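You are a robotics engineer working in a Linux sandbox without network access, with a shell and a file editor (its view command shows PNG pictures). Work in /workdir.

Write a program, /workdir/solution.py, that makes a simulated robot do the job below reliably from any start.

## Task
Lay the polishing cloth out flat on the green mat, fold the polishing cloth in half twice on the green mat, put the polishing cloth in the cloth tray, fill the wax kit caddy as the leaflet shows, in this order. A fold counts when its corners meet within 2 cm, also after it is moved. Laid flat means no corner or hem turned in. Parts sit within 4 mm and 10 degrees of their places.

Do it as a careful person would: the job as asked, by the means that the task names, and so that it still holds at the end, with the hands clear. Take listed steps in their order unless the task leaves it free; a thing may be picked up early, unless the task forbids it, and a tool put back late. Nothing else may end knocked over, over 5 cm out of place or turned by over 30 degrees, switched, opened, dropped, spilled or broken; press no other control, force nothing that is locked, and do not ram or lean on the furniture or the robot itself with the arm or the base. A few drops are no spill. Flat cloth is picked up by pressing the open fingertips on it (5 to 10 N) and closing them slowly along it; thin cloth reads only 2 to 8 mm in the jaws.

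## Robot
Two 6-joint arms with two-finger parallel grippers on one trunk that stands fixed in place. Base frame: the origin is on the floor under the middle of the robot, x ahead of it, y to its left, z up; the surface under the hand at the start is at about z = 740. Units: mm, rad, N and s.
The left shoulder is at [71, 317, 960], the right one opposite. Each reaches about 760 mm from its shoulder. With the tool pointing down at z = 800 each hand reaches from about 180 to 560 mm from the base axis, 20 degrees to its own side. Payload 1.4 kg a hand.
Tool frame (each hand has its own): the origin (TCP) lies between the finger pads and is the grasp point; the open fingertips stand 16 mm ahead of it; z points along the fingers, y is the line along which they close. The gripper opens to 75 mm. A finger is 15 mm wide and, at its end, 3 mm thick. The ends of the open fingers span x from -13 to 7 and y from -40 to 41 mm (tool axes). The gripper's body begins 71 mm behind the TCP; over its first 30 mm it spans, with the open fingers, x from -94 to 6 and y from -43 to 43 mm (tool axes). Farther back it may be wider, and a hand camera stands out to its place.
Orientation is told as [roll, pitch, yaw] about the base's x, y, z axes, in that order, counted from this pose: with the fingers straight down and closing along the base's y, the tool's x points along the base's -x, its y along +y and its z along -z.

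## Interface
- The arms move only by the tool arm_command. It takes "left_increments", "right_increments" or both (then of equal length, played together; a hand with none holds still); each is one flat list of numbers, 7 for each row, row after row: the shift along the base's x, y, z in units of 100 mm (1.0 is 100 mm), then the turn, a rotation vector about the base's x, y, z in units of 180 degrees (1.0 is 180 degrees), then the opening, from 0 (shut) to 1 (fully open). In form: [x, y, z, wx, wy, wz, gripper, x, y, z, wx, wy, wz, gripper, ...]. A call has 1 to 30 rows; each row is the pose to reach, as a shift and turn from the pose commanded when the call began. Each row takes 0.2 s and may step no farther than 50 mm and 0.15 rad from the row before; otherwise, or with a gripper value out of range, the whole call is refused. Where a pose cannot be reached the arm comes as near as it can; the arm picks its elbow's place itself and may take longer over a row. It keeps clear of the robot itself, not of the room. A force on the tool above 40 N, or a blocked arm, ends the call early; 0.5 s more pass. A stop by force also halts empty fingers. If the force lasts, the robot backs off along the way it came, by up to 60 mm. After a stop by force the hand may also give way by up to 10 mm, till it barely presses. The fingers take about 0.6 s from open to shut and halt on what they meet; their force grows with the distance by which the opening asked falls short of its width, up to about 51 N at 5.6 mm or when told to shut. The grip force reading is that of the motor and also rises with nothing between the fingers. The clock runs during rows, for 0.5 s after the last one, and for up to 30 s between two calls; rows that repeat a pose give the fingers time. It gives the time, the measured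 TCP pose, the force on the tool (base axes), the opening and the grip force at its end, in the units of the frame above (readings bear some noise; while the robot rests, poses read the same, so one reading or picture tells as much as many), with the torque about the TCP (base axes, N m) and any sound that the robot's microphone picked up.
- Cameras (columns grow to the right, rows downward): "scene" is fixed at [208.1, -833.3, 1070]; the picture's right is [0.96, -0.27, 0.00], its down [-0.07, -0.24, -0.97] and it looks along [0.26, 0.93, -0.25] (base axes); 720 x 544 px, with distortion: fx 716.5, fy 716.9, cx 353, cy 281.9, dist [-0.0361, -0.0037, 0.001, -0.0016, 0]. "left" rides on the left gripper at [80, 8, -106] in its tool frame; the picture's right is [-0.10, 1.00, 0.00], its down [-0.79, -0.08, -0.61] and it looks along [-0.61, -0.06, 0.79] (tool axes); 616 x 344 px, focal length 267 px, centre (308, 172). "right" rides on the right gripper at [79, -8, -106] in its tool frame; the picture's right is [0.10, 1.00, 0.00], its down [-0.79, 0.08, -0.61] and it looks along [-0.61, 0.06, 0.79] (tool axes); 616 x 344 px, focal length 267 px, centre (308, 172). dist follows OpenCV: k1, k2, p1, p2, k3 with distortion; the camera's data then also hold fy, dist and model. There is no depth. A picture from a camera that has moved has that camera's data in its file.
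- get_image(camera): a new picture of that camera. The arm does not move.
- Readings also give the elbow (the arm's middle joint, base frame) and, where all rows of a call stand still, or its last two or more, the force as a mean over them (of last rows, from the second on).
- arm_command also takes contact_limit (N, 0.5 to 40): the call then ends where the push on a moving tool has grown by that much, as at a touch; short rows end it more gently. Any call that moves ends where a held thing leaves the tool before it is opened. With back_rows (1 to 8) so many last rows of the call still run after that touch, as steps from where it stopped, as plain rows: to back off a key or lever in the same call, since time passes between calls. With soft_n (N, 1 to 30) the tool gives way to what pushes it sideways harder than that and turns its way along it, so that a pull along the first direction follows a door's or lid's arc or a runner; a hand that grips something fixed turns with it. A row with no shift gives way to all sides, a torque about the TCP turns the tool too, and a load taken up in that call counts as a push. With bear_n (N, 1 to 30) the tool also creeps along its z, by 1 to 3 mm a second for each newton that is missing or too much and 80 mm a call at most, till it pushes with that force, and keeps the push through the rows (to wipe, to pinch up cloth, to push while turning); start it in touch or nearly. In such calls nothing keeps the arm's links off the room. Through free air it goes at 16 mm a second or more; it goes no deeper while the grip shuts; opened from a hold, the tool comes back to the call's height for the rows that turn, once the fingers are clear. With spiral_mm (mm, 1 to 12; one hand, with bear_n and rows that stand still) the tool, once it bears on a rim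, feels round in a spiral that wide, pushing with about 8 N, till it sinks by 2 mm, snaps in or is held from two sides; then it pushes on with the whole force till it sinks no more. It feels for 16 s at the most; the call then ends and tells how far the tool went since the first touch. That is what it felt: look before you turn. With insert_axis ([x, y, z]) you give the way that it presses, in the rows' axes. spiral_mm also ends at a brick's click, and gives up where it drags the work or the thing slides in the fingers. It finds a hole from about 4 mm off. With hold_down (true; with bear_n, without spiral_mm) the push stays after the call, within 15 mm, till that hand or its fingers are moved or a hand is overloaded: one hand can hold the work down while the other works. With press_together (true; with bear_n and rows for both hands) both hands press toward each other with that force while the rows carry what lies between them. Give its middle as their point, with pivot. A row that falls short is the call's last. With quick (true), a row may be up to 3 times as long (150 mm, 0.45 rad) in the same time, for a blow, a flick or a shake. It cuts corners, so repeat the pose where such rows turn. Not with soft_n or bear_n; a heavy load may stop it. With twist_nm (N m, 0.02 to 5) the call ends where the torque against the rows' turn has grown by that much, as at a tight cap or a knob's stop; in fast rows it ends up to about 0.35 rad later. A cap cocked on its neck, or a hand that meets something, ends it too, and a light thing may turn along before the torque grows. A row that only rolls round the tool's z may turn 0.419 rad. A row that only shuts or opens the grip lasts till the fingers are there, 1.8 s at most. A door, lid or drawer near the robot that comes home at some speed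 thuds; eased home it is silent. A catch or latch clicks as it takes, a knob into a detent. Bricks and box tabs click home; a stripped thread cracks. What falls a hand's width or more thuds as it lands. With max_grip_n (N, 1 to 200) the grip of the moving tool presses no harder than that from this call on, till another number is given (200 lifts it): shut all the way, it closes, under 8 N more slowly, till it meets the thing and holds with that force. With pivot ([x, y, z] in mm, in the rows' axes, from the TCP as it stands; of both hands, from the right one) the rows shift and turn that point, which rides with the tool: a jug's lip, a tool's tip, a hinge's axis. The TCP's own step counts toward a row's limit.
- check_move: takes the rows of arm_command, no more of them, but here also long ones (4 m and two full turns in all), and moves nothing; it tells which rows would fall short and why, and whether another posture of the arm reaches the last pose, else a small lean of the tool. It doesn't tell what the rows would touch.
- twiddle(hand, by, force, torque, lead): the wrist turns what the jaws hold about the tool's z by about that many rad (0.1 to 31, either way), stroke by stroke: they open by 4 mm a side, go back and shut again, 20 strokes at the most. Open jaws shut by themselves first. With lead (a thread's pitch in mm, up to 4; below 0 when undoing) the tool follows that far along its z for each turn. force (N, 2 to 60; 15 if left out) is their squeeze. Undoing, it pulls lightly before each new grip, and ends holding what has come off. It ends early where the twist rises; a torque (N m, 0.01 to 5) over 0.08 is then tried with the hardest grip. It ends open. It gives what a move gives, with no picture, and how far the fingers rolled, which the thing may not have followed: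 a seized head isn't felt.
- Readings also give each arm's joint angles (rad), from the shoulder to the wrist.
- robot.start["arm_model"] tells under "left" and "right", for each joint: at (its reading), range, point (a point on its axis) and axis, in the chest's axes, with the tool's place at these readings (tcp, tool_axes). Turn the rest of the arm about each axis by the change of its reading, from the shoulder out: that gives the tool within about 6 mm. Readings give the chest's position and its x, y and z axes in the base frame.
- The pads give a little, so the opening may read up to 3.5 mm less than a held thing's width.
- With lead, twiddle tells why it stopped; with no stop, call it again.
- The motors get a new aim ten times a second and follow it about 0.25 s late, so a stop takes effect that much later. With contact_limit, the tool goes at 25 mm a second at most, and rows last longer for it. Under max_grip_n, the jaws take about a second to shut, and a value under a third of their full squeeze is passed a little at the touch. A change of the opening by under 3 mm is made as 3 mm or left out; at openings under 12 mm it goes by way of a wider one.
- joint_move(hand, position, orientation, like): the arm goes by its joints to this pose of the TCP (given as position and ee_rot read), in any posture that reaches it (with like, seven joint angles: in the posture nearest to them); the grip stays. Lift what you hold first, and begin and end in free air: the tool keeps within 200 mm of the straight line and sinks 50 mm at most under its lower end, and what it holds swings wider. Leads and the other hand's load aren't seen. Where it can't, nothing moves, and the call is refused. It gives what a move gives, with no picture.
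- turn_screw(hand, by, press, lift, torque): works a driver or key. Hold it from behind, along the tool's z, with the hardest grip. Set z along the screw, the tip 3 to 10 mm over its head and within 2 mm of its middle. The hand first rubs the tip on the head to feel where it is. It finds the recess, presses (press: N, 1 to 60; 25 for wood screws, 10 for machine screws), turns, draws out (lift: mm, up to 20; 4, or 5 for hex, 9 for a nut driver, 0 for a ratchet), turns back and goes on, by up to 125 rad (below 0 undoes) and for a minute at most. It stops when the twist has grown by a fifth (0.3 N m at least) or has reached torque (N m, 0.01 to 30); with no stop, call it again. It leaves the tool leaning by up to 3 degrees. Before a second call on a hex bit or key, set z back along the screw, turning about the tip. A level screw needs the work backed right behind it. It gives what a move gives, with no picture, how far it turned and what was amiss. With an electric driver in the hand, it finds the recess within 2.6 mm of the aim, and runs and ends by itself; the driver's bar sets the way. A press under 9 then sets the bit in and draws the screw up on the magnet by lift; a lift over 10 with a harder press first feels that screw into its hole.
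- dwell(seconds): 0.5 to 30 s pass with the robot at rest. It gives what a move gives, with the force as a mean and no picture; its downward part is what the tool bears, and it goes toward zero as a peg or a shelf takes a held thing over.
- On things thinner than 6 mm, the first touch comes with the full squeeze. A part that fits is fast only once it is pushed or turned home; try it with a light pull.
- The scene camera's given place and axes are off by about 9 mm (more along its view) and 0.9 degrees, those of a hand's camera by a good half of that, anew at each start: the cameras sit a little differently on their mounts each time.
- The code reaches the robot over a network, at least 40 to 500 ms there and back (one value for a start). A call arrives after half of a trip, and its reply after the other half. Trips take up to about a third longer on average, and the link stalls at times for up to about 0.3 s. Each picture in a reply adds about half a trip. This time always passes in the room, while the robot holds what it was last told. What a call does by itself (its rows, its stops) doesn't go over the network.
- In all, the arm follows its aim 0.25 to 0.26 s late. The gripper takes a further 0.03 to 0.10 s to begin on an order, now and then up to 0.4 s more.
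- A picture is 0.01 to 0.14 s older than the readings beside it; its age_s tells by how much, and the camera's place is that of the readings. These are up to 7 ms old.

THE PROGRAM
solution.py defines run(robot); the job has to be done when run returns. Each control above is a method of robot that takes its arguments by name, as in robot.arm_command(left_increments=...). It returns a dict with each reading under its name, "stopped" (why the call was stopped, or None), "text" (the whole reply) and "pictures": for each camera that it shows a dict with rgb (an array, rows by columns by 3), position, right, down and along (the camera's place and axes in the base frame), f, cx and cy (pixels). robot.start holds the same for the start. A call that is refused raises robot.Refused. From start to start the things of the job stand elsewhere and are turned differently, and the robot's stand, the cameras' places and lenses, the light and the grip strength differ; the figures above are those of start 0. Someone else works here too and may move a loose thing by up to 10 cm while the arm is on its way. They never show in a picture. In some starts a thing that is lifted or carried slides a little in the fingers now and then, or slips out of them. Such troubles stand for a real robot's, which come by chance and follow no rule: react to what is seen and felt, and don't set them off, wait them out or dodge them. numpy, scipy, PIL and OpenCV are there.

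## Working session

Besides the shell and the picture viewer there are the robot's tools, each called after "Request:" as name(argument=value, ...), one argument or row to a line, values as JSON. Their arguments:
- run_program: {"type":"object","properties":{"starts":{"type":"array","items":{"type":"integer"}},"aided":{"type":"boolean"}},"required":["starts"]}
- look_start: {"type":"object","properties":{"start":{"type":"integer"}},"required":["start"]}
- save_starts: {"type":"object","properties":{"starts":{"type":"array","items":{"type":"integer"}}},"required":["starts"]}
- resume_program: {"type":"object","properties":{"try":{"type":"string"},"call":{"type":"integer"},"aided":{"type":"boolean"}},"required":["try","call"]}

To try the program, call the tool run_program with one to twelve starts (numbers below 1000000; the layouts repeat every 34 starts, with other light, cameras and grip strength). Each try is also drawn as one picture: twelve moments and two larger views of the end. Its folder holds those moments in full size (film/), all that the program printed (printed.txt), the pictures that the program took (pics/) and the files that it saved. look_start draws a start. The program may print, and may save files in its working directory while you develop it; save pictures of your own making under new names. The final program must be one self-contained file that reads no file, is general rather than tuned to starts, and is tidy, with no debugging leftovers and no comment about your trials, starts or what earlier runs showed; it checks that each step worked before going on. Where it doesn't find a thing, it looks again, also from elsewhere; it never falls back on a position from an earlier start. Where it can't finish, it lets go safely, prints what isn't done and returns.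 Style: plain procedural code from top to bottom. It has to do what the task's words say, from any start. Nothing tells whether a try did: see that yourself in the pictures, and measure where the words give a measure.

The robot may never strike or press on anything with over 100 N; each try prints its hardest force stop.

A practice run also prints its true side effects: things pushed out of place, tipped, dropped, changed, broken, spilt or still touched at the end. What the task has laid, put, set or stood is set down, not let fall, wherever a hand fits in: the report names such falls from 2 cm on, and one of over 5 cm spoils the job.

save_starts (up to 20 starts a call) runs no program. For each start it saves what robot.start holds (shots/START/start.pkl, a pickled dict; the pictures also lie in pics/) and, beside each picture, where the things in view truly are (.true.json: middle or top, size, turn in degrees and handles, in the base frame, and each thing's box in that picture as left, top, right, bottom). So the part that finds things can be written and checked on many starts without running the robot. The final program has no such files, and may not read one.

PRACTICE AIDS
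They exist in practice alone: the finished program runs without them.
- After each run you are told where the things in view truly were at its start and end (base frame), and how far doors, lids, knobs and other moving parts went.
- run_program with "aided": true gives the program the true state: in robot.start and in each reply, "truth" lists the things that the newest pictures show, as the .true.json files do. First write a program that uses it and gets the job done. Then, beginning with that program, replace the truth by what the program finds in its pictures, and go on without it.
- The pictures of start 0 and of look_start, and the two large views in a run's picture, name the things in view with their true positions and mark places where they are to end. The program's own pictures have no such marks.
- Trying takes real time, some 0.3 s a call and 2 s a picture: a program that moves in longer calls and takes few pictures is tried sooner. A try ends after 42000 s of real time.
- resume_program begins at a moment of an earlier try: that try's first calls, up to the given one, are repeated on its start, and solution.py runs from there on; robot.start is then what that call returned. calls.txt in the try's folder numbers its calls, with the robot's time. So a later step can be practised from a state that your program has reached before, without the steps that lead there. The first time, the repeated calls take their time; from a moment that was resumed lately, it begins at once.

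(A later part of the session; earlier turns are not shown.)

```bash
cd /workdir; cat src/p1_model.py src/p2_motion.py
```

```text
"""Spread, fold and stow the polishing cloth, then fill the wax kit caddy.

Lengths are in mm and angles in rad, in the base frame. Poses are true poses: the errors of
the arms and of the hand cameras are estimated from the mat, the caddy and the fingertips.
"""
import itertools
import pickle, time  #DEV

import cv2
import numpy as np
from scipy.ndimage import gaussian_filter1d, maximum_filter1d, minimum_filter1d
from scipy.optimize import least_squares
from scipy.spatial.transform import Rotation

DEG = np.pi / 180
UP = np.array([0.0, 0.0, 1.0])
HANDS = ("left", "right")
OTHER = {"left": "right", "right": "left"}

# The robot.
SHOULDER = {"left": np.array([60.0, 300.0, 960.0]), "right": np.array([60.0, -300.0, 960.0])}
UPPER_ARM, FOREARM, FOREARM_BEND = 264.0, np.hypot(245, 60), np.arctan2(60, 245)
WRIST_TO_TCP = np.array([44.0, 0.0, 166.3])
TOOL_DOWN = np.diag([-1.0, 1.0, -1.0])
JOINT_LOW = np.array([-2.5, -1.536, 0.035, -1.536, -1.536, -2.059])
JOINT_HIGH = np.array([2.5, 2.059, 3.054, 1.536, 1.536, 2.059])
LINK_MASS = np.array([0.15, 1.47, 0.98, 0.47, 0.4, 0.7])
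STIFFNESS = np.array([80.0, 80, 80, 10, 10, 10])
FRICTION_LAG = np.array([0.22, 0.42, 0.55, 0.40, 0.45, 0.40]) * DEG
GEAR_PLAY = np.array([0.15, 0.04, 0.02, 0.02, 0.07, 0.05]) * DEG
EXTRA_TILTS = np.arange(-60, 96, 2.5) * DEG
FULL_OPENING = 75.0
TIP_AHEAD = 16.0
# A finger from its tip on: z in the tool frame, x of its curved back, its thickness.
FINGER_PROFILE = np.array([[16, -6.5, 3], [5, -15, 4.6], [-5, -22.3, 6.5], [-12, -26, 8.2], [-26, -36, 14],
                           [-40, -49, 20], [-52, -66, 23], [-63, -94, 24]])

# Errors of one arm: joint offsets, sag per N m, play under gravity, shift and lean of its
# foot, shift and turn of its camera. Both arms, the mat and the caddy share one estimate.
OFFSET, SAG, PLAY = slice(0, 6), slice(6, 12), slice(12, 18)
SHIFT, LEAN, CAMERA_SHIFT, CAMERA_TURN = slice(18, 21), slice(21, 24), slice(24, 27), slice(27, 30)
ERROR_MEAN = np.r_[np.zeros(6), np.array([0, .03, .1, .2, 0, 0, 0, 0, 0, .1, .1, .35]) * DEG, np.zeros(12)]
ERROR_SPREAD = np.r_[np.array([.7, 1, 1.5, 2, 2, 2.5, 0, .1, .15, .4, .3, 0, 0, .05, .08, .2, .15, .3]) * DEG,
                     7, 3, 3, .3 * DEG, .6 * DEG, 0, 3.5, 3.5, 3.5, np.full(3, .45 * DEG)]
SLOTS = {"left": slice(0, 30), "right": slice(30, 60), "mat": slice(60, 63), "caddy": slice(63, 66)}

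# The things of the job.
TABLE_Z, MAT_Z = 740.0, 743.0
MAT_HALF = np.array([180.0, 210.0])
SHORT, LONG, DIAGONAL = 300.0, 360.0, 469.0
PINCH_PUSH, BRUSH_PUSH, RIDGE_OPENING, WIDE_RIDGE = 8.0, 6.0, 48.0, 56.0
TIP_INSET, FLAP, EDGE = 30.0, 14.0, 11.0

state = {}


class GiveUp(Exception):
    """The job cannot be carried on."""


def log(*words):  #DEV
    with np.printoptions(precision=1, suppress=True, linewidth=200), open("log.txt", "a") as f:  #DEV
        print("%6.1f %5d" % (state["reading"]["time_s"], time.time() - state["t0"]), *words, file=f)  #DEV


# ---------------------------------------------------------------- geometry

def turn(axis, angle):
    """Rotation matrices about the x (0), y (1) or z (2) axis."""
    angle = np.asarray(angle, float)
    matrix = np.zeros(angle.shape + (3, 3))
    i, j = (axis + 1) % 3, (axis + 2) % 3
    matrix[..., axis, axis] = 1
    matrix[..., i, i] = matrix[..., j, j] = np.cos(angle)
    matrix[..., j, i] = np.sin(angle)
    matrix[..., i, j] = -np.sin(angle)
    return matrix


def spun(vector):
    return Rotation.from_rotvec(vector).as_matrix()


def turn_between(first, second):
    return Rotation.from_matrix(second @ first.T).as_rotvec()


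def apply(matrix, vector):
    return np.einsum("...ij,...j->...i", matrix, vector)


def length(vector):
    return np.linalg.norm(vector, axis=-1)


def unit(vector):
    vector = np.asarray(vector, float)
    return vector / (length(vector)[..., None] + 1e-9)


def bearing(vector):
    return np.arctan2(vector[..., 1], vector[..., 0])


def heading(angle):
    return np.stack([np.cos(angle), np.sin(angle)], -1)


def wrapped(angle):
    return (angle + np.pi) % (2 * np.pi) - np.pi


def across(vector):
    return np.stack([-vector[..., 1], vector[..., 0]], -1)


def at_height(xy, z):
    xy = np.asarray(xy, float)[..., :2]
    return np.concatenate([xy, np.broadcast_to(np.asarray(z, float)[..., None], xy.shape[:-1] + (1,))], -1)


def combinations(*choices):
    """One flat array for each argument, together holding every combination."""
    return [grid.ravel() for grid in np.meshgrid(*choices, indexing="ij")]


def tool_turn(yaw, tilt=0.0, side=0.0, spin=0.0):
    """Tool axes: fingers down and facing yaw, then tilted forward, to the side, and spun."""
    return turn(2, yaw) @ turn(1, -np.asarray(tilt)) @ turn(0, side) @ turn(2, spin) @ TOOL_DOWN


# ---------------------------------------------------------------- arm model

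def chain(hand, q):
    """Joint places, joint axes, TCP and tool axes of a flawless arm."""
    frame = turn(2, q[..., 0])
    place = SHOULDER[hand] + np.zeros(q.shape[:-1] + (3,))
    places, axes = [place], [frame[..., 2]]
    steps = (((20, 0, 0), 1, 0), ((0, 0, UPPER_ARM), 1, np.pi / 2), ((245, 0, 60), 1, np.pi / 2),
             ((0, 0, -74), 0, 0), ((0, 0, 0), 2, 0))
    for joint, (link, axis, zero) in enumerate(steps, 1):
        place = place + frame @ np.array(link, float)
        frame = frame @ turn(axis, q[..., joint] - zero)
        places.append(place)
        axes.append(frame[..., axis])
    frame = frame @ TOOL_DOWN
    return np.stack(places, -2), np.stack(axes, -2), place + frame @ WRIST_TO_TCP, frame


def solve_chain(hand, position, axes):
    """Joint angles of a flawless arm; not a number where the pose is too far."""
    wrist = position - axes @ WRIST_TO_TCP - SHOULDER[hand]
    swing = bearing(wrist)
    rest = turn(2, -swing) @ axes @ TOOL_DOWN
    pitch = np.arctan2(rest[..., 0, 2], rest[..., 2, 2])
    out = length(wrist[..., :2]) - 20 + 74 * np.sin(pitch)
    up = wrist[..., 2] + 74 * np.cos(pitch)
    span = np.hypot(out, up)
    with np.errstate(invalid="ignore"):
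        shoulder = np.arctan2(out, up) - np.arccos((UPPER_ARM ** 2 + span ** 2 - FOREARM ** 2) / (2 * UPPER_ARM * span))
        elbow = np.arccos((span ** 2 - UPPER_ARM ** 2 - FOREARM ** 2) / (2 * UPPER_ARM * FOREARM)) + FOREARM_BEND
    return np.stack([swing, shoulder, elbow, pitch - shoulder - elbow + np.pi,
                     -np.arcsin(np.clip(rest[..., 1, 2], -1, 1)), np.arctan2(rest[..., 1, 0], rest[..., 1, 1])], -1)


def gravity_torque(hand, q):
    places, axes, _, tool = chain(hand, q)
    centres = (places + np.concatenate([places[..., 1:, :], places[..., 5:, :]], -2)) / 2
    centres[..., 5, :] += tool @ np.array([5.0, 0.0, 70.0])
    weight = 9.81e-3 * LINK_MASS[:, None]
    moment = np.flip(np.cumsum(np.flip(weight * centres, -2), -2), -2) - np.cumsum(weight[::-1], 0)[::-1] * places
    return np.sum(np.cross(UP, moment) * axes, -1)


def yielding(hand, q, force):
    """How far the motors' aims lie beyond q when the fingertips push with this force."""
    places, axes, position, tool = chain(hand, q)
    tips = position + TIP_AHEAD * tool[..., 2]
    return 1e-3 * np.cross(axes, tips[..., None, :] - places) @ force / STIFFNESS


def errors_of(name):
    return state["estimate"][SLOTS[name]]


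def joint_error(hand, q):
    errors, torque = errors_of(hand), gravity_torque(hand, q)
    return errors[OFFSET] + errors[SAG] * torque + errors[PLAY] * np.tanh(torque / 0.05)


def true_pose(hand, q, sense=0.0):
    """Where the tool is when the motors read q; sense is the way that each joint last went."""
    errors = errors_of(hand)
    _, _, position, axes = chain(hand, q + joint_error(hand, q) - GEAR_PLAY * sense)
    lean = spun(errors[LEAN])
    return SHOULDER[hand] + errors[SHIFT] + (position - SHOULDER[hand]) @ lean.T, lean @ axes


def motor_angles(hand, position, axes):
    errors = errors_of(hand)
    lean = spun(errors[LEAN])
    q = solve_chain(hand, SHOULDER[hand] + (position - SHOULDER[hand] - errors[SHIFT]) @ lean, lean.T @ axes)
    return q - joint_error(hand, q - errors[OFFSET])


def slack(q):
    """How far the joints are from their ends and the arm from being stretched; below 0 is out of reach."""
    ends = np.minimum(q - JOINT_LOW, JOINT_HIGH - q).min(-1) - 0.035
    return np.nan_to_num(np.minimum(ends, (q[..., 2] - FOREARM_BEND - 0.3) / 2), nan=-1.0)


def camera_pose(hand, position, axes):
    errors, (place, turned) = errors_of(hand), state["mount"][hand]
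    return position + axes @ (place + errors[CAMERA_SHIFT]), axes @ spun(errors[CAMERA_TURN]) @ turned


def read_angles(hand):
    angles, sign = state["reading"][hand + "_joint angles"], 1 if hand == "left" else -1
    return np.array([-sign * angles[0], angles[1], angles[3], angles[4], sign * (angles[5] - np.pi / 2), sign * angles[6]])


def read_sense(hand):
    return np.tanh((state["aim"][hand] - read_angles(hand)) / 0.004)


def tool_pose(hand):
    return true_pose(hand, read_angles(hand), read_sense(hand))


def jaw_width(hand):
    return state["reading"][hand + "_grip_width"]


def wake(robot):
    """Take over the start readings; nothing is known yet of the room."""
    state.clear()
    state.update(robot=robot, reading=robot.start, aim={}, goal={}, sense={}, push={}, grip={}, mount={}, lens={},
                 holding={}, parts={}, fixtures={})
    state["t0"], state["pictures"] = time.time(), []  #DEV
    state["estimate"] = np.r_[ERROR_MEAN, ERROR_MEAN, np.zeros(6)]
    state["doubt"] = np.diag(np.r_[ERROR_SPREAD, ERROR_SPREAD, np.zeros(6)] ** 2)
    for hand in HANDS:
        q, picture = read_angles(hand), robot.start["pictures"][hand]
        _, _, position, axes = chain(hand, q)
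        state["aim"][hand], state["goal"][hand], state["sense"][hand], state["push"][hand] = q, q, np.zeros(6), np.zeros(3)
        state["grip"][hand] = jaw_width(hand)
        state["mount"][hand] = (axes.T @ (picture["position"] - position), axes.T @ given_axes(picture))
        state["lens"][hand] = (picture["f"], np.array([picture["cx"], picture["cy"]]), picture["rgb"].shape[1::-1])


def given_axes(picture):
    return Rotation.from_matrix(np.array([picture["right"], picture["down"], picture["along"]]).T).as_matrix()


# ---------------------------------------------------------------- clearance

def hand_points(opening):
    """Points on the fingers, the gripper's body and the camera's stick, in the tool frame."""
    points = []
    for z, back, thick in FINGER_PROFILE:
        for x, side in itertools.product(np.linspace(6, back, 2 + int(6 - back) // 22), (-1, 1)):
            points += [(x, side * opening / 2, z), (x, side * (opening / 2 + thick * (1 - (6 - x) / 170)), z)]
    points += itertools.product((-94, -69, -44, -19, 6), (-47, -24, 0, 24, 47), (-71, -98))
    points += [(x, 0, -112) for x in (20, 40, 60)]
    points += itertools.product((70, 102), (-19, 19), (-98, -128))
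    return np.array(points, float)


def arm_balls(hand, q):
    """Centres and radii of balls that cover the wrist and the two long links."""
    places, _, position, axes = chain(hand, q + errors_of(hand)[OFFSET])
    shoulder, elbow, knuckle, wrist = (places[..., k, :] for k in (1, 2, 3, 4))
    centres = [wrist + axes[..., 2] * 40, wrist, (wrist + knuckle) / 2, knuckle]
    centres += [elbow + (knuckle - elbow) * k / 4 for k in range(4)] + [(shoulder + elbow) / 2]
    return np.stack(centres, -2) + errors_of(hand)[SHIFT], np.array([36, 52, 52, 42, 45, 40, 40, 40, 45.0])


def box_distance(points, box):
    centre, axes, half = box
    beyond = np.abs((points - centre) @ axes) - half
    return length(np.maximum(beyond, 0)) + np.minimum(beyond.max(-1), 0)


def post_distance(points, xy, radius, top):
    out, up = length(points[..., :2] - xy) - radius, points[..., 2] - top
    return np.hypot(np.maximum(out, 0), np.maximum(up, 0)) + np.minimum(np.maximum(out, up), 0)


def room_distance(points, ignore=()):
    """Distance from points to the nearest thing that stands on the table or belongs to the robot's trunk."""
    nearest = box_distance(points, (np.array([-20.0, 0, 875]), np.eye(3), np.array([150.0, 400, 45])))
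    nearest = np.minimum(nearest, box_distance(points, (np.array([0.0, 0, 840]), np.eye(3), np.array([170.0, 170, 80]))))
    nearest = np.minimum(nearest, post_distance(points, np.array([-40.0, 0]), 60, 1700))
    for name, box in state["fixtures"].items():
        if name not in ignore:
            nearest = np.minimum(nearest, box_distance(points, box))
    for name, part in state["parts"].items():
        if name not in ignore:
            for radius, height in part["shape"]:
                nearest = np.minimum(nearest, post_distance(points, part["xy"], radius, part["foot"] + height))
    return nearest


def clearance(hand, q, opening, ignore=(), other=None):
    """Least gap between an arm at q and the room or the other arm; the fingertips may touch the table."""
    position, axes = true_pose(hand, q)
    model = hand_points(opening)
    points = position[..., None, :] + model @ np.swapaxes(axes, -1, -2)
    centres, radii = arm_balls(hand, q)
    gap = np.minimum(room_distance(points, ignore).min(-1), (room_distance(centres[..., :8, :], ignore) - radii[:8]).min(-1))
    gap = np.minimum(gap, points[..., model[:, 2] < -30, 2].min(-1) - TABLE_Z)
    if "arm" not in ignore:
        other = state["goal"][OTHER[hand]] if other is None else other
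        gap = np.minimum(gap, arms_gap(hand, q, other))
    return np.nan_to_num(gap, nan=-99.0)


def padded_balls(hand, q):
    """Centres and radii of balls that cover an arm and its hand, with the margin that the robot keeps by itself."""
    pairs = np.array([[0, 12, -2, 22], [-15, 18, -30, 30], [-48, 20, -56, 34], [-10, 20, -58, 32], [-72, 22, -85, 38], [-22, 22, -85, 38]], float)
    hand_balls = np.vstack([pairs, pairs * (1, -1, 1, 1), [[45, 0, -112, 23], [86, 0, -112, 36]]])
    centres, radii = arm_balls(hand, q)
    position, axes = true_pose(hand, q)
    return (np.concatenate([centres, position[..., None, :] + hand_balls[:, :3] @ np.swapaxes(axes, -1, -2)], -2),
            np.r_[radii + (15, 19, 19, 22, 33, 22, 22, 22, 25), hand_balls[:, 3]])


def arms_gap(hand, q, other):
    """Least gap between this arm at q and the other one at its angles."""
    (mine, my_radii), (theirs, their_radii) = padded_balls(hand, q), padded_balls(OTHER[hand], other)
    squares = np.sum(mine ** 2, -1)[..., :, None] + np.sum(theirs ** 2, -1)[..., None, :] - 2 * mine @ np.swapaxes(theirs, -1, -2)
    return (np.sqrt(np.abs(squares)) - my_radii[:, None] - their_radii).min((-1, -2))


# ---------------------------------------------------------------- motion

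def goal_pose(hand):
    return true_pose(hand, state["goal"][hand])


def straight(first, second, count):
    """Poses on the line from one pose to another, without the first."""
    share = np.arange(1, count + 1)[:, None] / count
    return first[0] + share * (second[0] - first[0]), spun(share * turn_between(first[1], second[1])) @ first[1]
< truncated lines 345-369 >
...oal"][hand]), (-1, 6)), np.atleast_1d(grips.get(hand, state["grip"][hand]))
        if np.isnan(rows).any():
            raise GiveUp("a pose is out of reach")
        aims = motor_aims(hand, prolonged(rows, count), np.outer(prolonged(np.atleast_1d(push), count), np.r_[drags.get(hand, (0, 0)), -1]))
        tracks[hand] = aims, prolonged(grip, count)
        fine = row_effort(hand, between(aims, np.arange(4 * count + 1) / 4), 46.0, 0.138).reshape(count, 4)
        pieces = np.maximum(pieces, np.ceil(4 * fine.max(1)).astype(int))
    marks = np.concatenate([row + np.arange(1, number + 1) / number for row, number in enumerate(pieces)])
    for begin in range(0, len(marks), 30):
        increments = {}
        for hand, (aims, grip) in tracks.items():
            chunk = marks[begin:begin + 30]
            increments[hand + "_increments"] = to_increments(hand, between(aims, chunk), grip[np.ceil(chunk - 1e-9).astype(int) - 1])
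        try:
            reading = state["reading"] = state["robot"].arm_command(**increments, **options)
        except state["robot"].Refused:
            reading = dict(state["reading"], stopped="refused")
        state.setdefault("calls", []).append(({hand: state["aim"][hand].copy() for hand in HANDS}, {k: v for k, v in reading.items() if k not in ("pictures", "text")}, options))  #DEV
        for hand in tracks:  #DEV
            log(" ", hand, len(increments[hand + "_increments"]) // 7, "rows to", goal_pose(hand)[0], "off", tool_pose(hand)[0] - goal_pose(hand)[0], "F", reading[hand + "_force"], "w", jaw_width(hand), reading["stopped"] or "", [(k, v) for k, v in reading.items() if not k.startswith(("left_", "right_", "chest", "time", "text", "pictures", "stopped", "truth", "left joints", "right joints", "stops so far"))] or "")  #DEV
        if reading["stopped"] or any("out of reach" in key for key in reading):
            log("  TEXT", reading["stopped"], [line for line in reading["text"].splitlines() if not line.startswith(("left_", "right_", "chest", "time", "left joints", "right joints"))])  #DEV
            state["stopped"] = str(reading["stopped"])
            for hand in HANDS:
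                if "now the measured one" in state["stopped"]:
                    take_over(hand, read_angles(hand))
                elif hand in tracks:
                    command_afresh(hand)
            return False
    return True


def take_over(hand, q):
    state["goal"][hand] = state["aim"][hand] = q
    state["sense"][hand], state["push"][hand] = np.zeros(6), np.zeros(3)


def command_afresh(hand):
    """After a call that ended early, command the pose at which the arm stands, or one a little higher."""
    reading, q = state["reading"], read_angles(hand)
    _, _, position, axes = chain(hand, q)
    for rise in (0.0, 10.0, 25.0):
        try:
            state["reading"] = state["robot"].joint_move(hand=hand, position=(position + rise * UP).tolist(),
                                                         orientation=reading[hand + "_ee_rot"], like=reading[hand + "_joint angles"])
        except state["robot"].Refused as e:
            log("  TEXT afresh", e)  #DEV
            continue
        q = solve_chain(hand, position + rise * UP, axes)
        break
    take_over(hand, read_angles(hand) if np.isnan(q).any() else q)


def between(rows, marks):
    return np.stack([np.interp(marks, np.arange(len(rows)), column) for column in rows.T], -1)


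def prolonged(rows, count):
    return rows[np.minimum(np.arange(count), len(rows) - 1)]


def row_effort(hand, rows, step, swing):
    """The steps from row to row, as shares of the longest allowed shift or turn."""
    _, _, positions, axes = chain(hand, rows)
    turns = Rotation.from_matrix(axes[1:] @ np.swapaxes(axes[:-1], 1, 2)).magnitude()
    return np.maximum(length(np.diff(positions, axis=0)) / step, turns / swing)


def motor_aims(hand, rows, pushes):
    """The aims for the motors, from the present one on: each joint is led by as much as friction and the push hold it back."""
    aims = [state["aim"][hand]]
    for q, push in zip(rows, pushes):
        changed = np.any(q != state["goal"][hand]) or np.any(push != state["push"][hand])
        state["sense"][hand] = np.clip(state["sense"][hand] + (q - state["goal"][hand]) / 0.003, -1, 1)
        state["goal"][hand], state["push"][hand] = q, push
        aims.append(q + FRICTION_LAG * state["sense"][hand] + yielding(hand, q, push) if changed else aims[-1])
    return np.array(aims)


def to_increments(hand, aims, grips):
    _, _, origin, origin_axes = chain(hand, state["aim"][hand])
    _, _, positions, axes = chain(hand, aims)
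    state["aim"][hand], state["grip"][hand] = aims[-1], grips[-1]
    rows = np.c_[(positions - origin) / 100, turn_between(origin_axes, axes) / np.pi, np.clip(np.divide(grips, FULL_OPENING), 0, 1)]
    return rows.ravel().tolist()


def slide(hand, position, axes=None, step=25.0, grip=None, **options):
    """Move the tool on a straight line."""
    axes = goal_pose(hand)[1] if axes is None else axes
    rows = line_rows(hand, state["goal"][hand], np.asarray(position, float), axes, step)
    return play({hand: rows}, None if grip is None else {hand: grip}, **options)


def settle(hands, within=1.5, tries=2):
    """Push the joints that friction has left short of their goal."""
    for _ in range(tries):
        increments = {}
        for hand in hands:
            if length(tool_pose(hand)[0] - goal_pose(hand)[0]) > within:
                q, aim = read_angles(hand), state["aim"][hand]
                missing = state["goal"][hand] + GEAR_PLAY * read_sense(hand) - q
                way = np.sign(missing)
                pushed = q + missing + way * np.maximum(FRICTION_LAG * 0.8, way * (aim - q))
                pushed = np.where(np.abs(missing) > 0.1 * DEG, pushed, aim)
                pushed = state["goal"][hand] + np.clip(pushed - state["goal"][hand], -2 * DEG, 2 * DEG)
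                increments[hand + "_increments"] = to_increments(hand, pushed[None], [state["grip"][hand]])
        if not increments:
            return
        state["reading"] = state["robot"].arm_command(**increments)
        log("  settle", [tool_pose(hand)[0] - goal_pose(hand)[0] for hand in hands])  #DEV


def raised(hand, q, rise, retreat):
    """The posture that holds the tool higher and nearer, tilted outward as far as the wrist needs; or None."""
    position, axes = true_pose(hand, q)
    outward = np.array([np.cos(q[0]), np.sin(q[0]), 0.0])
    tilt, back = combinations(np.arange(0, 70, 6) * DEG, np.array([0.0, 25, 50, -25]))
    options = motor_angles(hand, position + rise * UP - (back[:, None] + retreat) * outward, spun(tilt[:, None] * np.cross(outward, UP)) @ axes)
    cost = np.where(slack(options) > 0.01, tilt + np.abs(back) / 60, np.inf)
    return options[np.argmin(cost)] if np.isfinite(cost.min()) else None


def route(hand, end, opening, ignore=(), step=42.0, load=None):
    """Rows to a posture that keep clear of the room: direct if possible, else over the top."""
    start = state["goal"][hand]

    def gaps(rows):
        gap = clearance(hand, rows, opening, ignore)
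        position, axes = true_pose(hand, rows)
        gap = np.minimum(gap, position[:, 2] - MAT_Z)
        if load is not None:
            points = position[:, None] + load @ np.swapaxes(axes, 1, 2)
            gap = np.minimum(gap, np.minimum(room_distance(points, ignore), points[..., 2] - TABLE_Z).min(-1))
        return gap

    first, last = gaps(np.array([start, end]))
    best, best_score = None, -np.inf
    for away, toward in sorted(itertools.product(((0, 0), (50, 0), (110, 0), (30, 65), (180, 0)), repeat=2), key=np.sum):
        stops = [start, raised(hand, start, *away) if any(away) else start, raised(hand, end, *toward) if any(toward) else end, end]
        if any(stop is None for stop in stops):
            continue
        legs = [(a, b) for a, b in zip(stops, stops[1:]) if a is not b]
        fine = np.vstack([joint_rows(hand, a, b, 14.0) for a, b in legs])
        way = np.cumsum(length(np.diff(true_pose(hand, np.vstack([start, fine]))[0], axis=0)))
        wanted = np.minimum(25, np.minimum(first - 2 + 0.2 * way, last - 2 + 0.2 * (way[-1] - way)))
        score = (gaps(fine) - wanted).min()
        if score > best_score:
            best, best_score = legs, score
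        if score >= 0:
            break
    if best_score < -15:
        return None
    return np.vstack([joint_rows(hand, a, b, step) for a, b in best])


def leaning(hand, position, axes):
    """Tilt, side tilt and spin of the tool, counted from the way that the arm reaches; the spin within the wrist's range."""
    rest = turn(2, -bearing(position - SHOULDER[hand])) @ axes @ TOOL_DOWN
    return np.stack([-np.arctan2(rest[..., 0, 2], rest[..., 2, 2]), -np.arcsin(rest[..., 1, 2]),
                     np.clip(np.arctan2(rest[..., 1, 0], rest[..., 1, 1]), -1.85, 1.85)], -1)


def tilted_postures(hand, positions, leanings, ignore=()):
    """For each position the postures with that leaning and any further tilt, and what each of them costs."""
    tilt, side, spin = leanings.T[..., None]
    options = motor_angles(hand, positions[:, None], tool_turn(bearing(positions - SHOULDER[hand])[:, None], tilt + EXTRA_TILTS, side, spin))
    usable = (slack(options) > 0) & (np.abs(tilt + EXTRA_TILTS) < 40 * DEG + (positions[:, 2:] - MAT_Z - 20) / 200)
    gap = np.zeros(usable.shape)
    gap[usable] = clearance(hand, options[usable], 10.0, ("arm", *ignore))
    return options, np.where(gap > 0, EXTRA_TILTS ** 2 + (np.maximum(20 - gap, 0) / 10) ** 2, np.inf)


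def carry_rows(hand, positions, axes, ignore=()):
    """Rows that take the TCP through the positions and end with these axes, tilted outward as far as the arm needs.

    A position that cannot be held is drawn toward the middle of the arm's range.
    """
    leanings = np.linspace(leaning(hand, *goal_pose(hand)), leaning(hand, positions[-1], axes), len(positions) + 1)[1:]
    options, cost = tilted_postures(hand, positions, leanings, ignore)
    for _ in range(20):
        beyond = ~np.isfinite(cost.min(1))
        if not beyond.any():
            break
        log("BEYOND", hand, positions[beyond].round().tolist())  #DEV
        easy = SHOULDER[hand] + at_height(380 * unit((positions - SHOULDER[hand])[:, :2]), -60)
        positions = positions + 8 * beyond[:, None] * unit(easy - positions)
        options[beyond], cost[beyond] = tilted_postures(hand, positions[beyond], leanings[beyond], ignore)
    else:
        raise GiveUp("the %s hand cannot carry the cloth that way" % hand)
    cost[-1] *= 20
    jump = 16 * (EXTRA_TILTS[:, None] - EXTRA_TILTS) ** 2
    total, came_from = 16 * EXTRA_TILTS ** 2 + cost[0], []
    for row_cost in cost[1:]:
        came_from.append(np.argmin(total + jump, 1))
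        total = np.min(total + jump, 1) + row_cost
    chosen = [int(np.argmin(total))]
    for links in came_from[::-1]:
        chosen.append(links[chosen[-1]])
    return options[np.arange(len(positions)), chosen[::-1]]


def parted(paths, ignore):
    """Both arms' rows with the tools leant so that the arms keep a gap; the TCPs go the same way."""
    poses = {hand: true_pose(hand, rows) for hand, rows in paths.items()}
    blend = np.maximum(1 - np.abs(np.linspace(0, 5, len(paths["left"]) + 1)[1:, None] - np.arange(1, 6)), 0)
    best, random = np.zeros((2, 5, 3)), np.random.default_rng(0)
    for spread in np.geomspace(0.25, 0.04, 30):
        trials = best + spread * random.normal(size=(24, 2, 5, 3)) * (random.random((24, 2, 5, 1)) < 0.35)
        trials[0] = best
        rows, cost = {}, 0.0
        for hand, lean in zip(HANDS, np.moveaxis(blend @ trials, 1, 0)):
            rows[hand] = motor_angles(hand, poses[hand][0], spun(lean.reshape(-1, 3)).reshape(lean.shape + (3,)) @ poses[hand][1])
            cost = cost + length(lean) ** 2 + 1000 * np.maximum(-slack(rows[hand]), 0)
            cost = cost + (np.maximum(12 - clearance(hand, rows[hand], 10.0, ("arm", *ignore)), 0) / 7) ** 2
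        cost = cost + (np.maximum(18 - arms_gap("left", rows["left"], rows["right"]), 0) / 7) ** 2
        chosen = np.argmin(np.nan_to_num(cost.sum(1), nan=np.inf))
        best = trials[chosen]
    return {hand: rows[hand][chosen] for hand in HANDS}


def carry(ways, step, axes=None, ignore=()):
    """Take one hand or both along their points, in step with each other, and on again if a slip ends the call."""
    ways = {hand: np.vstack([goal_pose(hand)[0], way]) for hand, way in ways.items()}
    legs = np.max([length(np.diff(way, axis=0)) for way in ways.values()], 0)
    along = np.r_[0, np.cumsum(legs + 1e-6)]
    marks = np.linspace(0, along[-1], int(np.ceil(along[-1] / step)) + 1)[1:]
    courses = {hand: (np.stack([np.interp(marks, along, column) for column in way.T], -1), axes[hand] if axes else goal_pose(hand)[1])
               for hand, way in ways.items()}
    paths = {hand: carry_rows(hand, *course, ignore) for hand, course in courses.items()}
    if len(paths) == 2 and arms_gap("left", paths["left"], paths["right"]).min() < 12:
        paths = parted(paths, ignore)
    if len(paths) == 2:  #DEV
        log("GAP", int(arms_gap("left", paths["left"], paths["right"]).min()))  #DEV
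    for _ in range(3):
        if play(paths):
            return True
        if "left the tool" not in state["stopped"]:
            break
        reached = np.argmin(sum(length(rows - state["goal"][hand]) for hand, rows in paths.items()))
        paths = {hand: rows[reached:] for hand, rows in paths.items()}
    return False


def within_reach(points, axes, way, most=240):
    """The least shift along a way after which each hand can hold its point, with a little to spare; or None."""
    for shift in sorted(np.arange(-most, most + 1, 10.0), key=abs):
        for hand, point in points.items():
            positions = point + np.outer([shift - 6, shift + 6], at_height(way, 0))
            if not np.isfinite(tilted_postures(hand, positions, leaning(hand, positions, axes[hand]))[1].min(1)).all():
                break
        else:
            return shift
    return None


def travel(hand, end, grip=None, ignore=(), step=42.0, load=None):
    """Go to a posture through free air. Tells whether the arm got there."""
    opening = state["grip"][hand] if grip is None else grip
    for _ in range(2):
        rows = route(hand, end, max(opening, jaw_width(hand)), ignore, step, load)
        if rows is not None and play({hand: rows}, {hand: opening}):
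            return True
        if OTHER[hand] not in state["holding"]:
            park(OTHER[hand])
    return False


def park(hand):
    """Fold an arm away, high up on its own side."""
    sign = 1 if hand == "left" else -1
    q = np.array([sign * 0.75, -0.15, 1.65, 1.35, 0.0, 0.0])
    if np.abs(state["goal"][hand] - q).max() > 0.05:
        rows = route(hand, q, jaw_width(hand))
        if rows is not None:
            play({hand: rows})
```

```bash
cd /workdir; sed -n 88,120p src/p2_motion.py; cat src/p3_sight.py
```

```text
    """Poses on the line from one pose to another, without the first."""
    share = np.arange(1, count + 1)[:, None] / count
    return first[0] + share * (second[0] - first[0]), spun(share * turn_between(first[1], second[1])) @ first[1]


def line_rows(hand, start, position, axes, step):
    first = true_pose(hand, start)
    count = max(length(position - first[0]) / step, length(turn_between(first[1], axes)) / min(0.12, step / 120))
    return motor_angles(hand, *straight(first, (position, axes), int(np.ceil(count + 1e-6))))


def joint_rows(hand, start, end, step):
    shares = np.linspace(0, 1, 41)
    effort = np.r_[0, np.cumsum(row_effort(hand, start + shares[:, None] * (end - start), step, 0.12) + 1e-9)]
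    shares = np.interp(np.linspace(0, effort[-1], int(np.ceil(effort[-1])) + 1)[1:], effort, shares)
    return start + shares[:, None] * (end - start)


def play(paths, grips=None, rest=0, push=0.0, drags=None, **options):
    """Run rows of motor angles, for one hand or both. Tells whether all were carried out.

    The fingertips press down with push, and sideways with their hand's drag times as much.
    """
    grips, drags = grips or {}, drags or {}
    count = rest + max([len(rows) for rows in paths.values()] + [np.size(grip) for grip in grips.values()])
    tracks, pieces = {}, np.ones(count, int)
    for hand in set(paths) | set(grips):
        rows, grip = np.reshape(paths.get(hand, state["goal"][hand]), (-1, 6)), np.atleast_1d(grips.get(hand, state["grip"][hand]))
        if np.isnan(rows).any():
            raise GiveUp("a pose is out of reach")
        aims = motor_aims(hand, prolonged(rows, count), np.outer(prolonged(np.atleast_1d(push), count), np.r_[drags.get(hand, (0, 0)), -1]))
        tracks[hand] = aims, prolonged(grip, count)
        fine = row_effort(hand, between(aims, np.arange(4 * count + 1) / 4), 46.0, 0.138).reshape(count, 4)
# ---------------------------------------------------------------- cameras and calibration

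def project(view, points):
    local = (points - view["place"]) @ view["axes"]
    return local[..., :2] / np.maximum(local[..., 2:], 1e-3) * view["f"] + view["centre"]


def rays(view, pixels):
    flat = (np.asarray(pixels, float) - view["centre"]) / view["f"]
    return at_height(flat, 1.0) @ view["axes"].T


def on_plane(view, pixels, z):
    ray = rays(view, pixels)
    return view["place"] + ray * ((z - view["place"][2]) / np.minimum(ray[..., 2], -1e-3))[..., None]


def sample(image, pixels):
    """Colours or values of a picture at any array of pixels."""
    flat = np.asarray(pixels, np.float32).reshape(-1, 2)
    padded = np.resize(flat, (-(-len(flat) // 1000), 1000, 2))
    values = cv2.remap(image, padded, None, cv2.INTER_LINEAR, borderMode=cv2.BORDER_REPLICATE)
    return values.reshape((-1,) + image.shape[2:])[:len(flat)].reshape(pixels.shape[:-1] + image.shape[2:])


def free_pixels(hand, opening):
    """The part of a hand's picture that its own gripper does not hide."""
    f, centre, size = state["lens"][hand]
    place, axes = camera_pose(hand, np.zeros(3), np.eye(3))
    view = {"place": place, "axes": axes, "f": f, "centre": centre}
    points = hand_points(opening)
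    points = points[points[:, 0] < 10]
    mask = np.ones(size[::-1], np.uint8)
    finger = points[:, 2] > -70
    for part in (finger & (np.arange(len(points)) // 2 % 2 == 0), finger & (np.arange(len(points)) // 2 % 2 == 1), ~finger):
        cv2.fillConvexPoly(mask, cv2.convexHull(project(view, points[part]).round().astype(np.int32)), 0)
    rail = project(view, np.array([[8, -60, -62], [8, 60, -62], [8, 60, -100], [8, -60, -100.0]]))
    cv2.fillConvexPoly(mask, rail.round().astype(np.int32), 0)
    return cv2.erode(mask, np.ones((7, 7), np.uint8))


def sees(view, points):
    """Whether points fall on the free part of a picture."""
    pixels = project(view, points)
    inside = np.all((pixels > 2) & (pixels < np.array(view["free"].shape[::-1]) - 3), -1)
    return inside & (sample(view["free"], np.clip(pixels, -9, 9999)) > 0)


def behind_arm(place, points, hand, q):
    """Whether an arm hides points from a place."""
    centres, radii = padded_balls(hand, q)
    away = length(centres - place)
    return np.any(unit(points - place) @ unit(centres - place).T > np.sqrt(np.maximum(1 - (0.85 * radii / away) ** 2, 0)), -1)


def look(hand):
    """A new picture with the best known pose of its camera."""
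    picture = state["robot"].get_image(camera=hand)["pictures"][hand]
    place, turned = state["mount"][hand]
    axes = given_axes(picture) @ turned.T
    q = solve_chain(hand, picture["position"] - axes @ place, axes)
    view = {"hand": hand, "rgb": picture["rgb"], "q": read_angles(hand) if np.isnan(q).any() else q,
            "sense": read_sense(hand), "opening": jaw_width(hand), "other": read_angles(OTHER[hand]), "f": picture["f"],
            "centre": np.array([picture["cx"], picture["cy"]])}
    place_view(view)
    state["pictures"].append(view)  #DEV
    view["number"] = len(state["pictures"])  #DEV
    for old in state["pictures"][-24:-20]:  #DEV
        old.pop("soft", 0), old.pop("free", 0)  #DEV
    log("  picture", view["number"], hand)  #DEV
    return view


def place_view(view):
    view["place"], view["axes"] = camera_pose(view["hand"], *true_pose(view["hand"], view["q"], view["sense"]))
    view["free"] = free_pixels(view["hand"], view["opening"])
    pixels = table_grid((0, 0), view["free"].shape[::-1], 1)
    view["free"][behind_arm(view["place"], view["place"] + rays(view, pixels), OTHER[view["hand"]], view["other"])] = 0
    view["soft"] = cv2.GaussianBlur(view["rgb"].astype(np.float32), (0, 0), 0.8) + 4


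def camera_slopes(view, target):
    """How the camera shifts and turns, relative to the target, with each number of the estimate."""
    hand = view["hand"]
    places, axes, _, tool = chain(hand, view["q"] + joint_error(hand, view["q"]))
    torque = gravity_torque(hand, view["q"])
    joints = np.vstack([np.cross(axes, view["place"] - places).T, axes.T])
    own = np.zeros((6, 30))
    own[:, OFFSET], own[:, SAG], own[:, PLAY] = joints, joints * torque, joints * np.tanh(torque / 0.05)
    own[:3, SHIFT], own[:3, CAMERA_SHIFT], own[3:, CAMERA_TURN] = np.eye(3), tool, tool
    own[:, LEAN] = np.vstack([np.cross(np.eye(3), view["place"] - SHOULDER[hand]).T, np.eye(3)])
    slopes = np.zeros((6, len(state["estimate"])))
    slopes[:, SLOTS[hand]] = own
    swing = np.cross(UP, view["place"] - at_height(errors_of(target), 0))
    slopes[:, SLOTS[target]] = -np.array([[1, 0, 0, 0, 0, 0], [0, 1, 0, 0, 0, 0], [*swing, *UP]]).T
    return slopes


def learn(slopes, miss, noise):
    """Kalman update of the estimate."""
    gain = state["doubt"] @ slopes.T @ np.linalg.inv(slopes @ state["doubt"] @ slopes.T + noise)
    state["estimate"] = state["estimate"] + gain @ miss
    state["doubt"] = state["doubt"] - gain @ slopes @ state["doubt"]


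def register(view, target, misfit, gates):
    """Fit a picture's camera to the edges of the mat or the caddy, and learn from the correction.

    misfit(view) gives each edge point's distance, in pixels, from the target's nearest edge.
    """
    slopes = camera_slopes(view, target)
    jitter = np.diag(np.r_[np.full(3, 0.7), np.full(3, 0.15 * DEG)] ** 2)
    root = np.linalg.cholesky(slopes @ state["doubt"] @ slopes.T + jitter)

    def moved(numbers):
        change = root @ numbers
        return dict(view, place=view["place"] + change[:3], axes=spun(change[3:]) @ view["axes"])

    numbers = np.zeros(6)
    for gate in gates:
        near = np.abs(misfit(moved(numbers))) < gate
        if near.sum() < 40:
            return False
        weight = min(1.0, np.sqrt(60 / near.sum())) / max(0.4, gate / 8)

        def residuals(numbers):
            miss = np.clip(misfit(moved(numbers))[near], -2 * gate, 2 * gate)
            return np.r_[weight * miss / np.sqrt(1 + (3 * miss / gate) ** 2) ** 0.5, numbers]

        fit = least_squares(residuals, numbers, method="lm", max_nfev=80)
        numbers = fit.x
    log("   ", target, "points", near.sum(), "of", len(near), "rms %.2f" % np.std(misfit(moved(numbers))[near]), "surprise %.1f" % length(numbers), "shift", (root @ numbers)[:3], "turn", (root @ numbers)[3:] / DEG)  #DEV
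    if length(numbers) > 9:
        return False
    seen = fit.jac[:-6] @ np.linalg.inv(root)
    basis, triangle = np.linalg.qr(seen)
    before = errors_of(target).copy()
    learn(triangle @ slopes, triangle @ root @ numbers - basis.T @ fit.fun[:-6], triangle @ jitter @ triangle.T + np.eye(6))
    fitted, after = moved(numbers), errors_of(target)
    swing = turn(2, after[2] - before[2])
    view["place"] = at_height(after, 0) + swing @ (fitted["place"] - at_height(before, 0))
    view["axes"] = swing @ fitted["axes"]
    return True


def place_target(target, pose, spread):
    """Start the estimate of the mat's or the caddy's place and turn afresh."""
    slot = SLOTS[target]
    state["estimate"][slot] = pose
    state["doubt"][slot, :] = state["doubt"][:, slot] = 0
    state["doubt"][slot, slot] = np.diag(np.square(spread))


def to_local(target, points):
    x, y, yaw = errors_of(target)
    return (points[..., :2] - (x, y)) @ turn(2, yaw)[:2, :2]


def from_local(target, points):
    x, y, yaw = errors_of(target)
    return np.asarray(points, float) @ turn(2, yaw)[:2, :2].T + (x, y)


def learn_fingertips(hand, views):
    """Tie the camera to the fingers, whose outline is the same in all pictures of the open hand."""
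    f, centre, _ = state["lens"][hand]
    images = [view["soft"] for view in views if view["hand"] == hand and view["opening"] > FULL_OPENING - 1]
    profile = FINGER_PROFILE[:4]
    outline = np.vstack([np.c_[np.full(4, 5.5), profile[:, 2], profile[:, 0]][::-1], [5.5, 0, TIP_AHEAD],
                         np.c_[profile[:, 1], np.zeros(4), profile[:, 0]]]) + (0, FULL_OPENING / 2, 0)
    outline = np.vstack([np.linspace(a, b, 5, endpoint=False) for a, b in zip(outline, outline[1:])])

    def expected(points, change=np.zeros(6)):
        kept = state["estimate"].copy()
        errors_of(hand)[CAMERA_SHIFT.start:] += change
        place, axes = camera_pose(hand, np.zeros(3), np.eye(3))
        state["estimate"] = kept
        return project({"place": place, "axes": axes, "f": f, "centre": centre}, points)

    miss = []
    for side in (-1, 1):
        pixels = expected(outline * (1, side, 1))
        normals = unit(across(np.gradient(pixels, axis=0)))
        shift = np.zeros(2)
        for span, step in ((22, 1.0), (1.5, 0.25)):
            shifts = shift + table_grid((-span, -span), (span + step, span + step), step).reshape(-1, 2)
            spots = pixels + shifts[:, None]
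            contrast = sum(np.sqrt(length(sample(image, spots + normals) - sample(image, spots - normals))) for image in images)
            shift = shifts[np.argmax(contrast.mean(1))]
        miss += list(shift)
    tips = np.array([[0, side * (FULL_OPENING / 2 + 2), 5.0] for side in (-1, 1)])
    slopes = np.zeros((4, len(state["estimate"])))
    slopes[:, SLOTS[hand]][:, CAMERA_SHIFT.start:] = np.array([(expected(tips, change) - expected(tips)).ravel() * 1e3 for change in np.eye(6) * 1e-3]).T
    log("  fingertips", hand, "miss", np.array(miss))  #DEV
    if abs(miss[0] - miss[2]) > 20 or abs(miss[1] - miss[3]) > 6:
        return False
    learn(slopes, np.array(miss), np.eye(4) * 0.7 ** 2)
    return True


def viewpoint(hand, points, wish, opening=0.0, ignore=(), steady=25.0):
    """A posture whose camera is near the wished place and shows the points."""
    tilt, side, spin, dx, dy, dz = combinations(np.array([-20, -8, 4, 16, 30, 45]) * DEG, np.arange(-30, 31, 15) * DEG,
                                                np.arange(-100, 101, 25) * DEG, [0, -45, -100, -170], [0, -50, 50], [0, -45, 45])
    outward = unit(at_height(wish - SHOULDER[hand], 0))
    places = wish + dx[:, None] * outward + dy[:, None] * np.cross(UP, outward) + dz[:, None] * UP
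    axes = tool_turn(bearing(places - SHOULDER[hand]), tilt, side, spin)
    offset, camera_axes = camera_pose(hand, np.zeros(3), axes)
    f, centre, size = state["lens"][hand]
    local = (points - places[:, None]) @ camera_axes
    pixels = np.clip(local[..., :2] / np.maximum(local[..., 2:], 1e-3) * f + centre, -1, size) + 1
    room = cv2.distanceTransform(np.pad(free_pixels(hand, opening), 1), cv2.DIST_L2, 3)
    shown = np.minimum(room[pixels[..., 1].astype(int), pixels[..., 0].astype(int)], 12) / 12
    if OTHER[hand] in state["holding"]:
        distinct, index = np.unique(places, axis=0, return_inverse=True)
        shown *= ~np.array([behind_arm(place, points, OTHER[hand], state["goal"][OTHER[hand]]) for place in distinct])[index.ravel()]
    cost = 900 * (1 - shown.mean(1)) + length(places - wish)
    order = np.argsort(cost)[:3000]
    q = motor_angles(hand, (places - offset)[order], axes[order])
    cost = cost[order] + steady * np.abs(q - state["goal"][hand]).max(1)
    usable = np.nonzero(slack(q) > 0.01)[0]
    usable = usable[np.argsort(cost[usable])]
    for begin in range(0, len(usable), 60):
        batch = usable[begin:begin + 60]
        clear = (clearance(hand, q[batch], opening, tuple(ignore) + (() if OTHER[hand] in state["holding"] else ("arm",))) > 25) & (true_pose(hand, q[batch])[0][:, 2] > state.get("floor", 800))
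        if clear.any():
            return q[batch[np.argmax(clear)]]
    return None


def look_from(hand, points, wish, opening=0.0):
    q = viewpoint(hand, points, np.asarray(wish, float), opening)
    if q is not None:
        travel(hand, q, opening)
    return look(hand)


# ---------------------------------------------------------------- the mat

def mat_mask(soft):
    red, green, blue = np.moveaxis(soft, -1, 0)
    return (green > red * 1.04) & (green > blue * 0.98) & (green > 35) & (green < 180) & (green < red * 1.7)


def mat_points():
    corners = np.array([[1, 1], [0, 1], [-1, 1], [-1, 0], [-1, -1], [0, -1], [1, -1], [1, 0], [0, 0]])
    return at_height(from_local("mat", corners * MAT_HALF), MAT_Z)


def mat_edge_pixels(view):
    """Pixels where the mat borders on the wood, with the direction toward the wood."""
    mask = cv2.morphologyEx(mat_mask(view["soft"]).astype(np.uint8), cv2.MORPH_OPEN, np.ones((3, 3)))
    outlines = [c[:, 0] for c in cv2.findContours(mask, cv2.RETR_EXTERNAL, cv2.CHAIN_APPROX_NONE)[0] if cv2.contourArea(c) > 400]
    pixels = np.vstack(outlines + [np.zeros((1, 2), int)])[::2].astype(float)
    blurred = cv2.GaussianBlur(mask.astype(np.float32), (0, 0), 2.5)
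    outward = -unit(sample(np.dstack([cv2.Sobel(blurred, cv2.CV_32F, 1, 0), cv2.Sobel(blurred, cv2.CV_32F, 0, 1)]), pixels))
    steps = np.arange(-3, 6.01, 0.25)
    profile = sample(view["soft"], pixels[:, None] + steps[:, None] * outward[:, None])
    red, green, blue = profile[:, -3:].mean(1).T
    wood = (red > green * 1.03) & (red < green * 1.42) & (green > blue * 1.15) & (red > profile[:, 0, 0] * 1.4)
    wood &= np.all((pixels > 6) & (pixels < np.array(mask.shape[::-1]) - 7), 1)
    rise = np.diff(profile[..., 0] + profile[..., 1], axis=1)
    weight = np.maximum(rise - 0.5 * rise.max(1, keepdims=True), 0)
    return (pixels + (weight @ (steps[1:] - 0.125) / (weight.sum(1) + 1e-9))[:, None] * outward)[wood], outward[wood]


def register_on_mat(view, gates=(8, 3, 1.5)):
    pixels, outward = mat_edge_pixels(view)
    flat = at_height((pixels - view["centre"]) / view["f"], 1.0)
    corners = mat_points()[[0, 2, 4, 6, 0]]
    middle = mat_points()[8]

    def misfit(view):
        starts, ends = corners[:-1].copy(), corners[1:].copy()
        facing = np.sum((view["place"] - starts) * ((starts + ends) / 2 - middle), 1) > 0
        starts[facing, 2] = ends[facing, 2] = TABLE_Z
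        lines = np.cross(starts - view["place"], ends - view["place"]) @ view["axes"]
        lines /= length(lines[:, :2])[:, None]
        distance = flat @ lines.T * view["f"] + 1000 * (outward @ lines[:, :2].T < 0.9)
        return distance[np.arange(len(flat)), np.argmin(np.abs(distance), 1)]

    return register(view, "mat", misfit, gates)


def table_grid(low, high, cell):
    x, y = np.meshgrid(np.arange(low[0], high[0], cell), np.arange(low[1], high[1], cell))
    return np.stack([x, y], -1)


def locate_mat(views):
    """Best place and turn of the mat's rectangle over the green that the pictures show, and its share seen."""
    cell = 8.0
    grid = table_grid((-100, -1000), (1100, 1000), cell)
    votes = np.zeros(grid.shape[:2], np.float32)
    for view in views:
        points = at_height(grid, MAT_Z)
        colours = sample(view["soft"], np.clip(project(view, points), -9, 9999))
        wood = (colours[..., 0] > colours[..., 1] * 1.03) & (colours[..., 0] < colours[..., 1] * 1.42) & (colours[..., 1] > colours[..., 2] * 1.15)
        votes += sees(view, points) * (mat_mask(colours) * 1.0 - wood + 0.7 * cloth_mask(colours))
    votes = np.clip(votes, -1, 1)
    best = (-np.inf, None)
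    for yaw in np.arange(-45, 45, 3) * DEG:
        local = table_grid((-280, -280), (281, 281), cell) @ turn(2, yaw)[:2, :2]
        kernel = np.all(np.abs(local) < MAT_HALF, -1).astype(np.float32)
        score = cv2.filter2D(votes, -1, kernel / kernel.sum(), borderType=cv2.BORDER_CONSTANT)
        best = max(best, (float(score.max()), (*grid.reshape(-1, 2)[score.argmax()], yaw)))
    return np.array(best[1]), best[0]


def cloth_mask(soft):
    red, green, blue = np.moveaxis(soft, -1, 0)
    return (red > green * 1.42) & (green > blue * 0.95) & (red > 60) & (red < green * 3.2)


def calibrate():
    """Find the mat and learn the errors of both arms from pictures of it."""
    state["floor"] = 930.0
    views = [look(hand) for hand in HANDS]
    for hand, x, y in (("right", 420, -150), ("left", 420, 150), ("right", 420, -500), ("left", 420, 500)):
        pose, share = locate_mat(views)
        log("mat", pose[:2], pose[2] / DEG, "share %.2f" % share)  #DEV
        if share > 0.6:
            break
        spot = np.array([x, y, MAT_Z])
        views.append(look_from(hand, spot + 150 * np.array([[1, 1, 0], [1, -1, 0], [-1, 1, 0], [-1, -1, 0]]), spot + (-170, 0, 420), FULL_OPENING))
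    else:
        pose, share = locate_mat(views)
        if share < 0.4:
            raise GiveUp("the green mat was not found")
    place_target("mat", pose, (25, 25, 4 * DEG))
    for hand in sorted(HANDS, key=lambda name: length(SHOULDER[name][:2] - pose[:2])):
        sign = 1 if hand == "left" else -1
        if arms_gap(hand, state["goal"][hand], state["goal"][OTHER[hand]]) < 400:
            park(OTHER[hand])
        fitted, tips = 0, False
        for number, offset in enumerate(((-230, 60, 400), (-60, 200, 360), (-120, -120, 330), (-200, 160, 300), (-40, 40, 420),
                                         (-150, 250, 420), (-250, -60, 330), (-100, 100, 300))):
            views.append(look_from(hand, mat_points(), mat_points()[8] + np.array(offset) * (1, sign, 1), FULL_OPENING))
            fitted += register_on_mat(views[-1], (8, 3, 1.5) if fitted > 1 else (50, 25, 10, 4, 1.5))
            tips = tips or (number >= 3 and learn_fingertips(hand, views))
            if fitted >= 4 and tips:
                break
        else:
            raise GiveUp("the %s camera could not be calibrated on the mat" % hand)
    log("mat", errors_of("mat")[:2], errors_of("mat")[2] / DEG)  #DEV
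```

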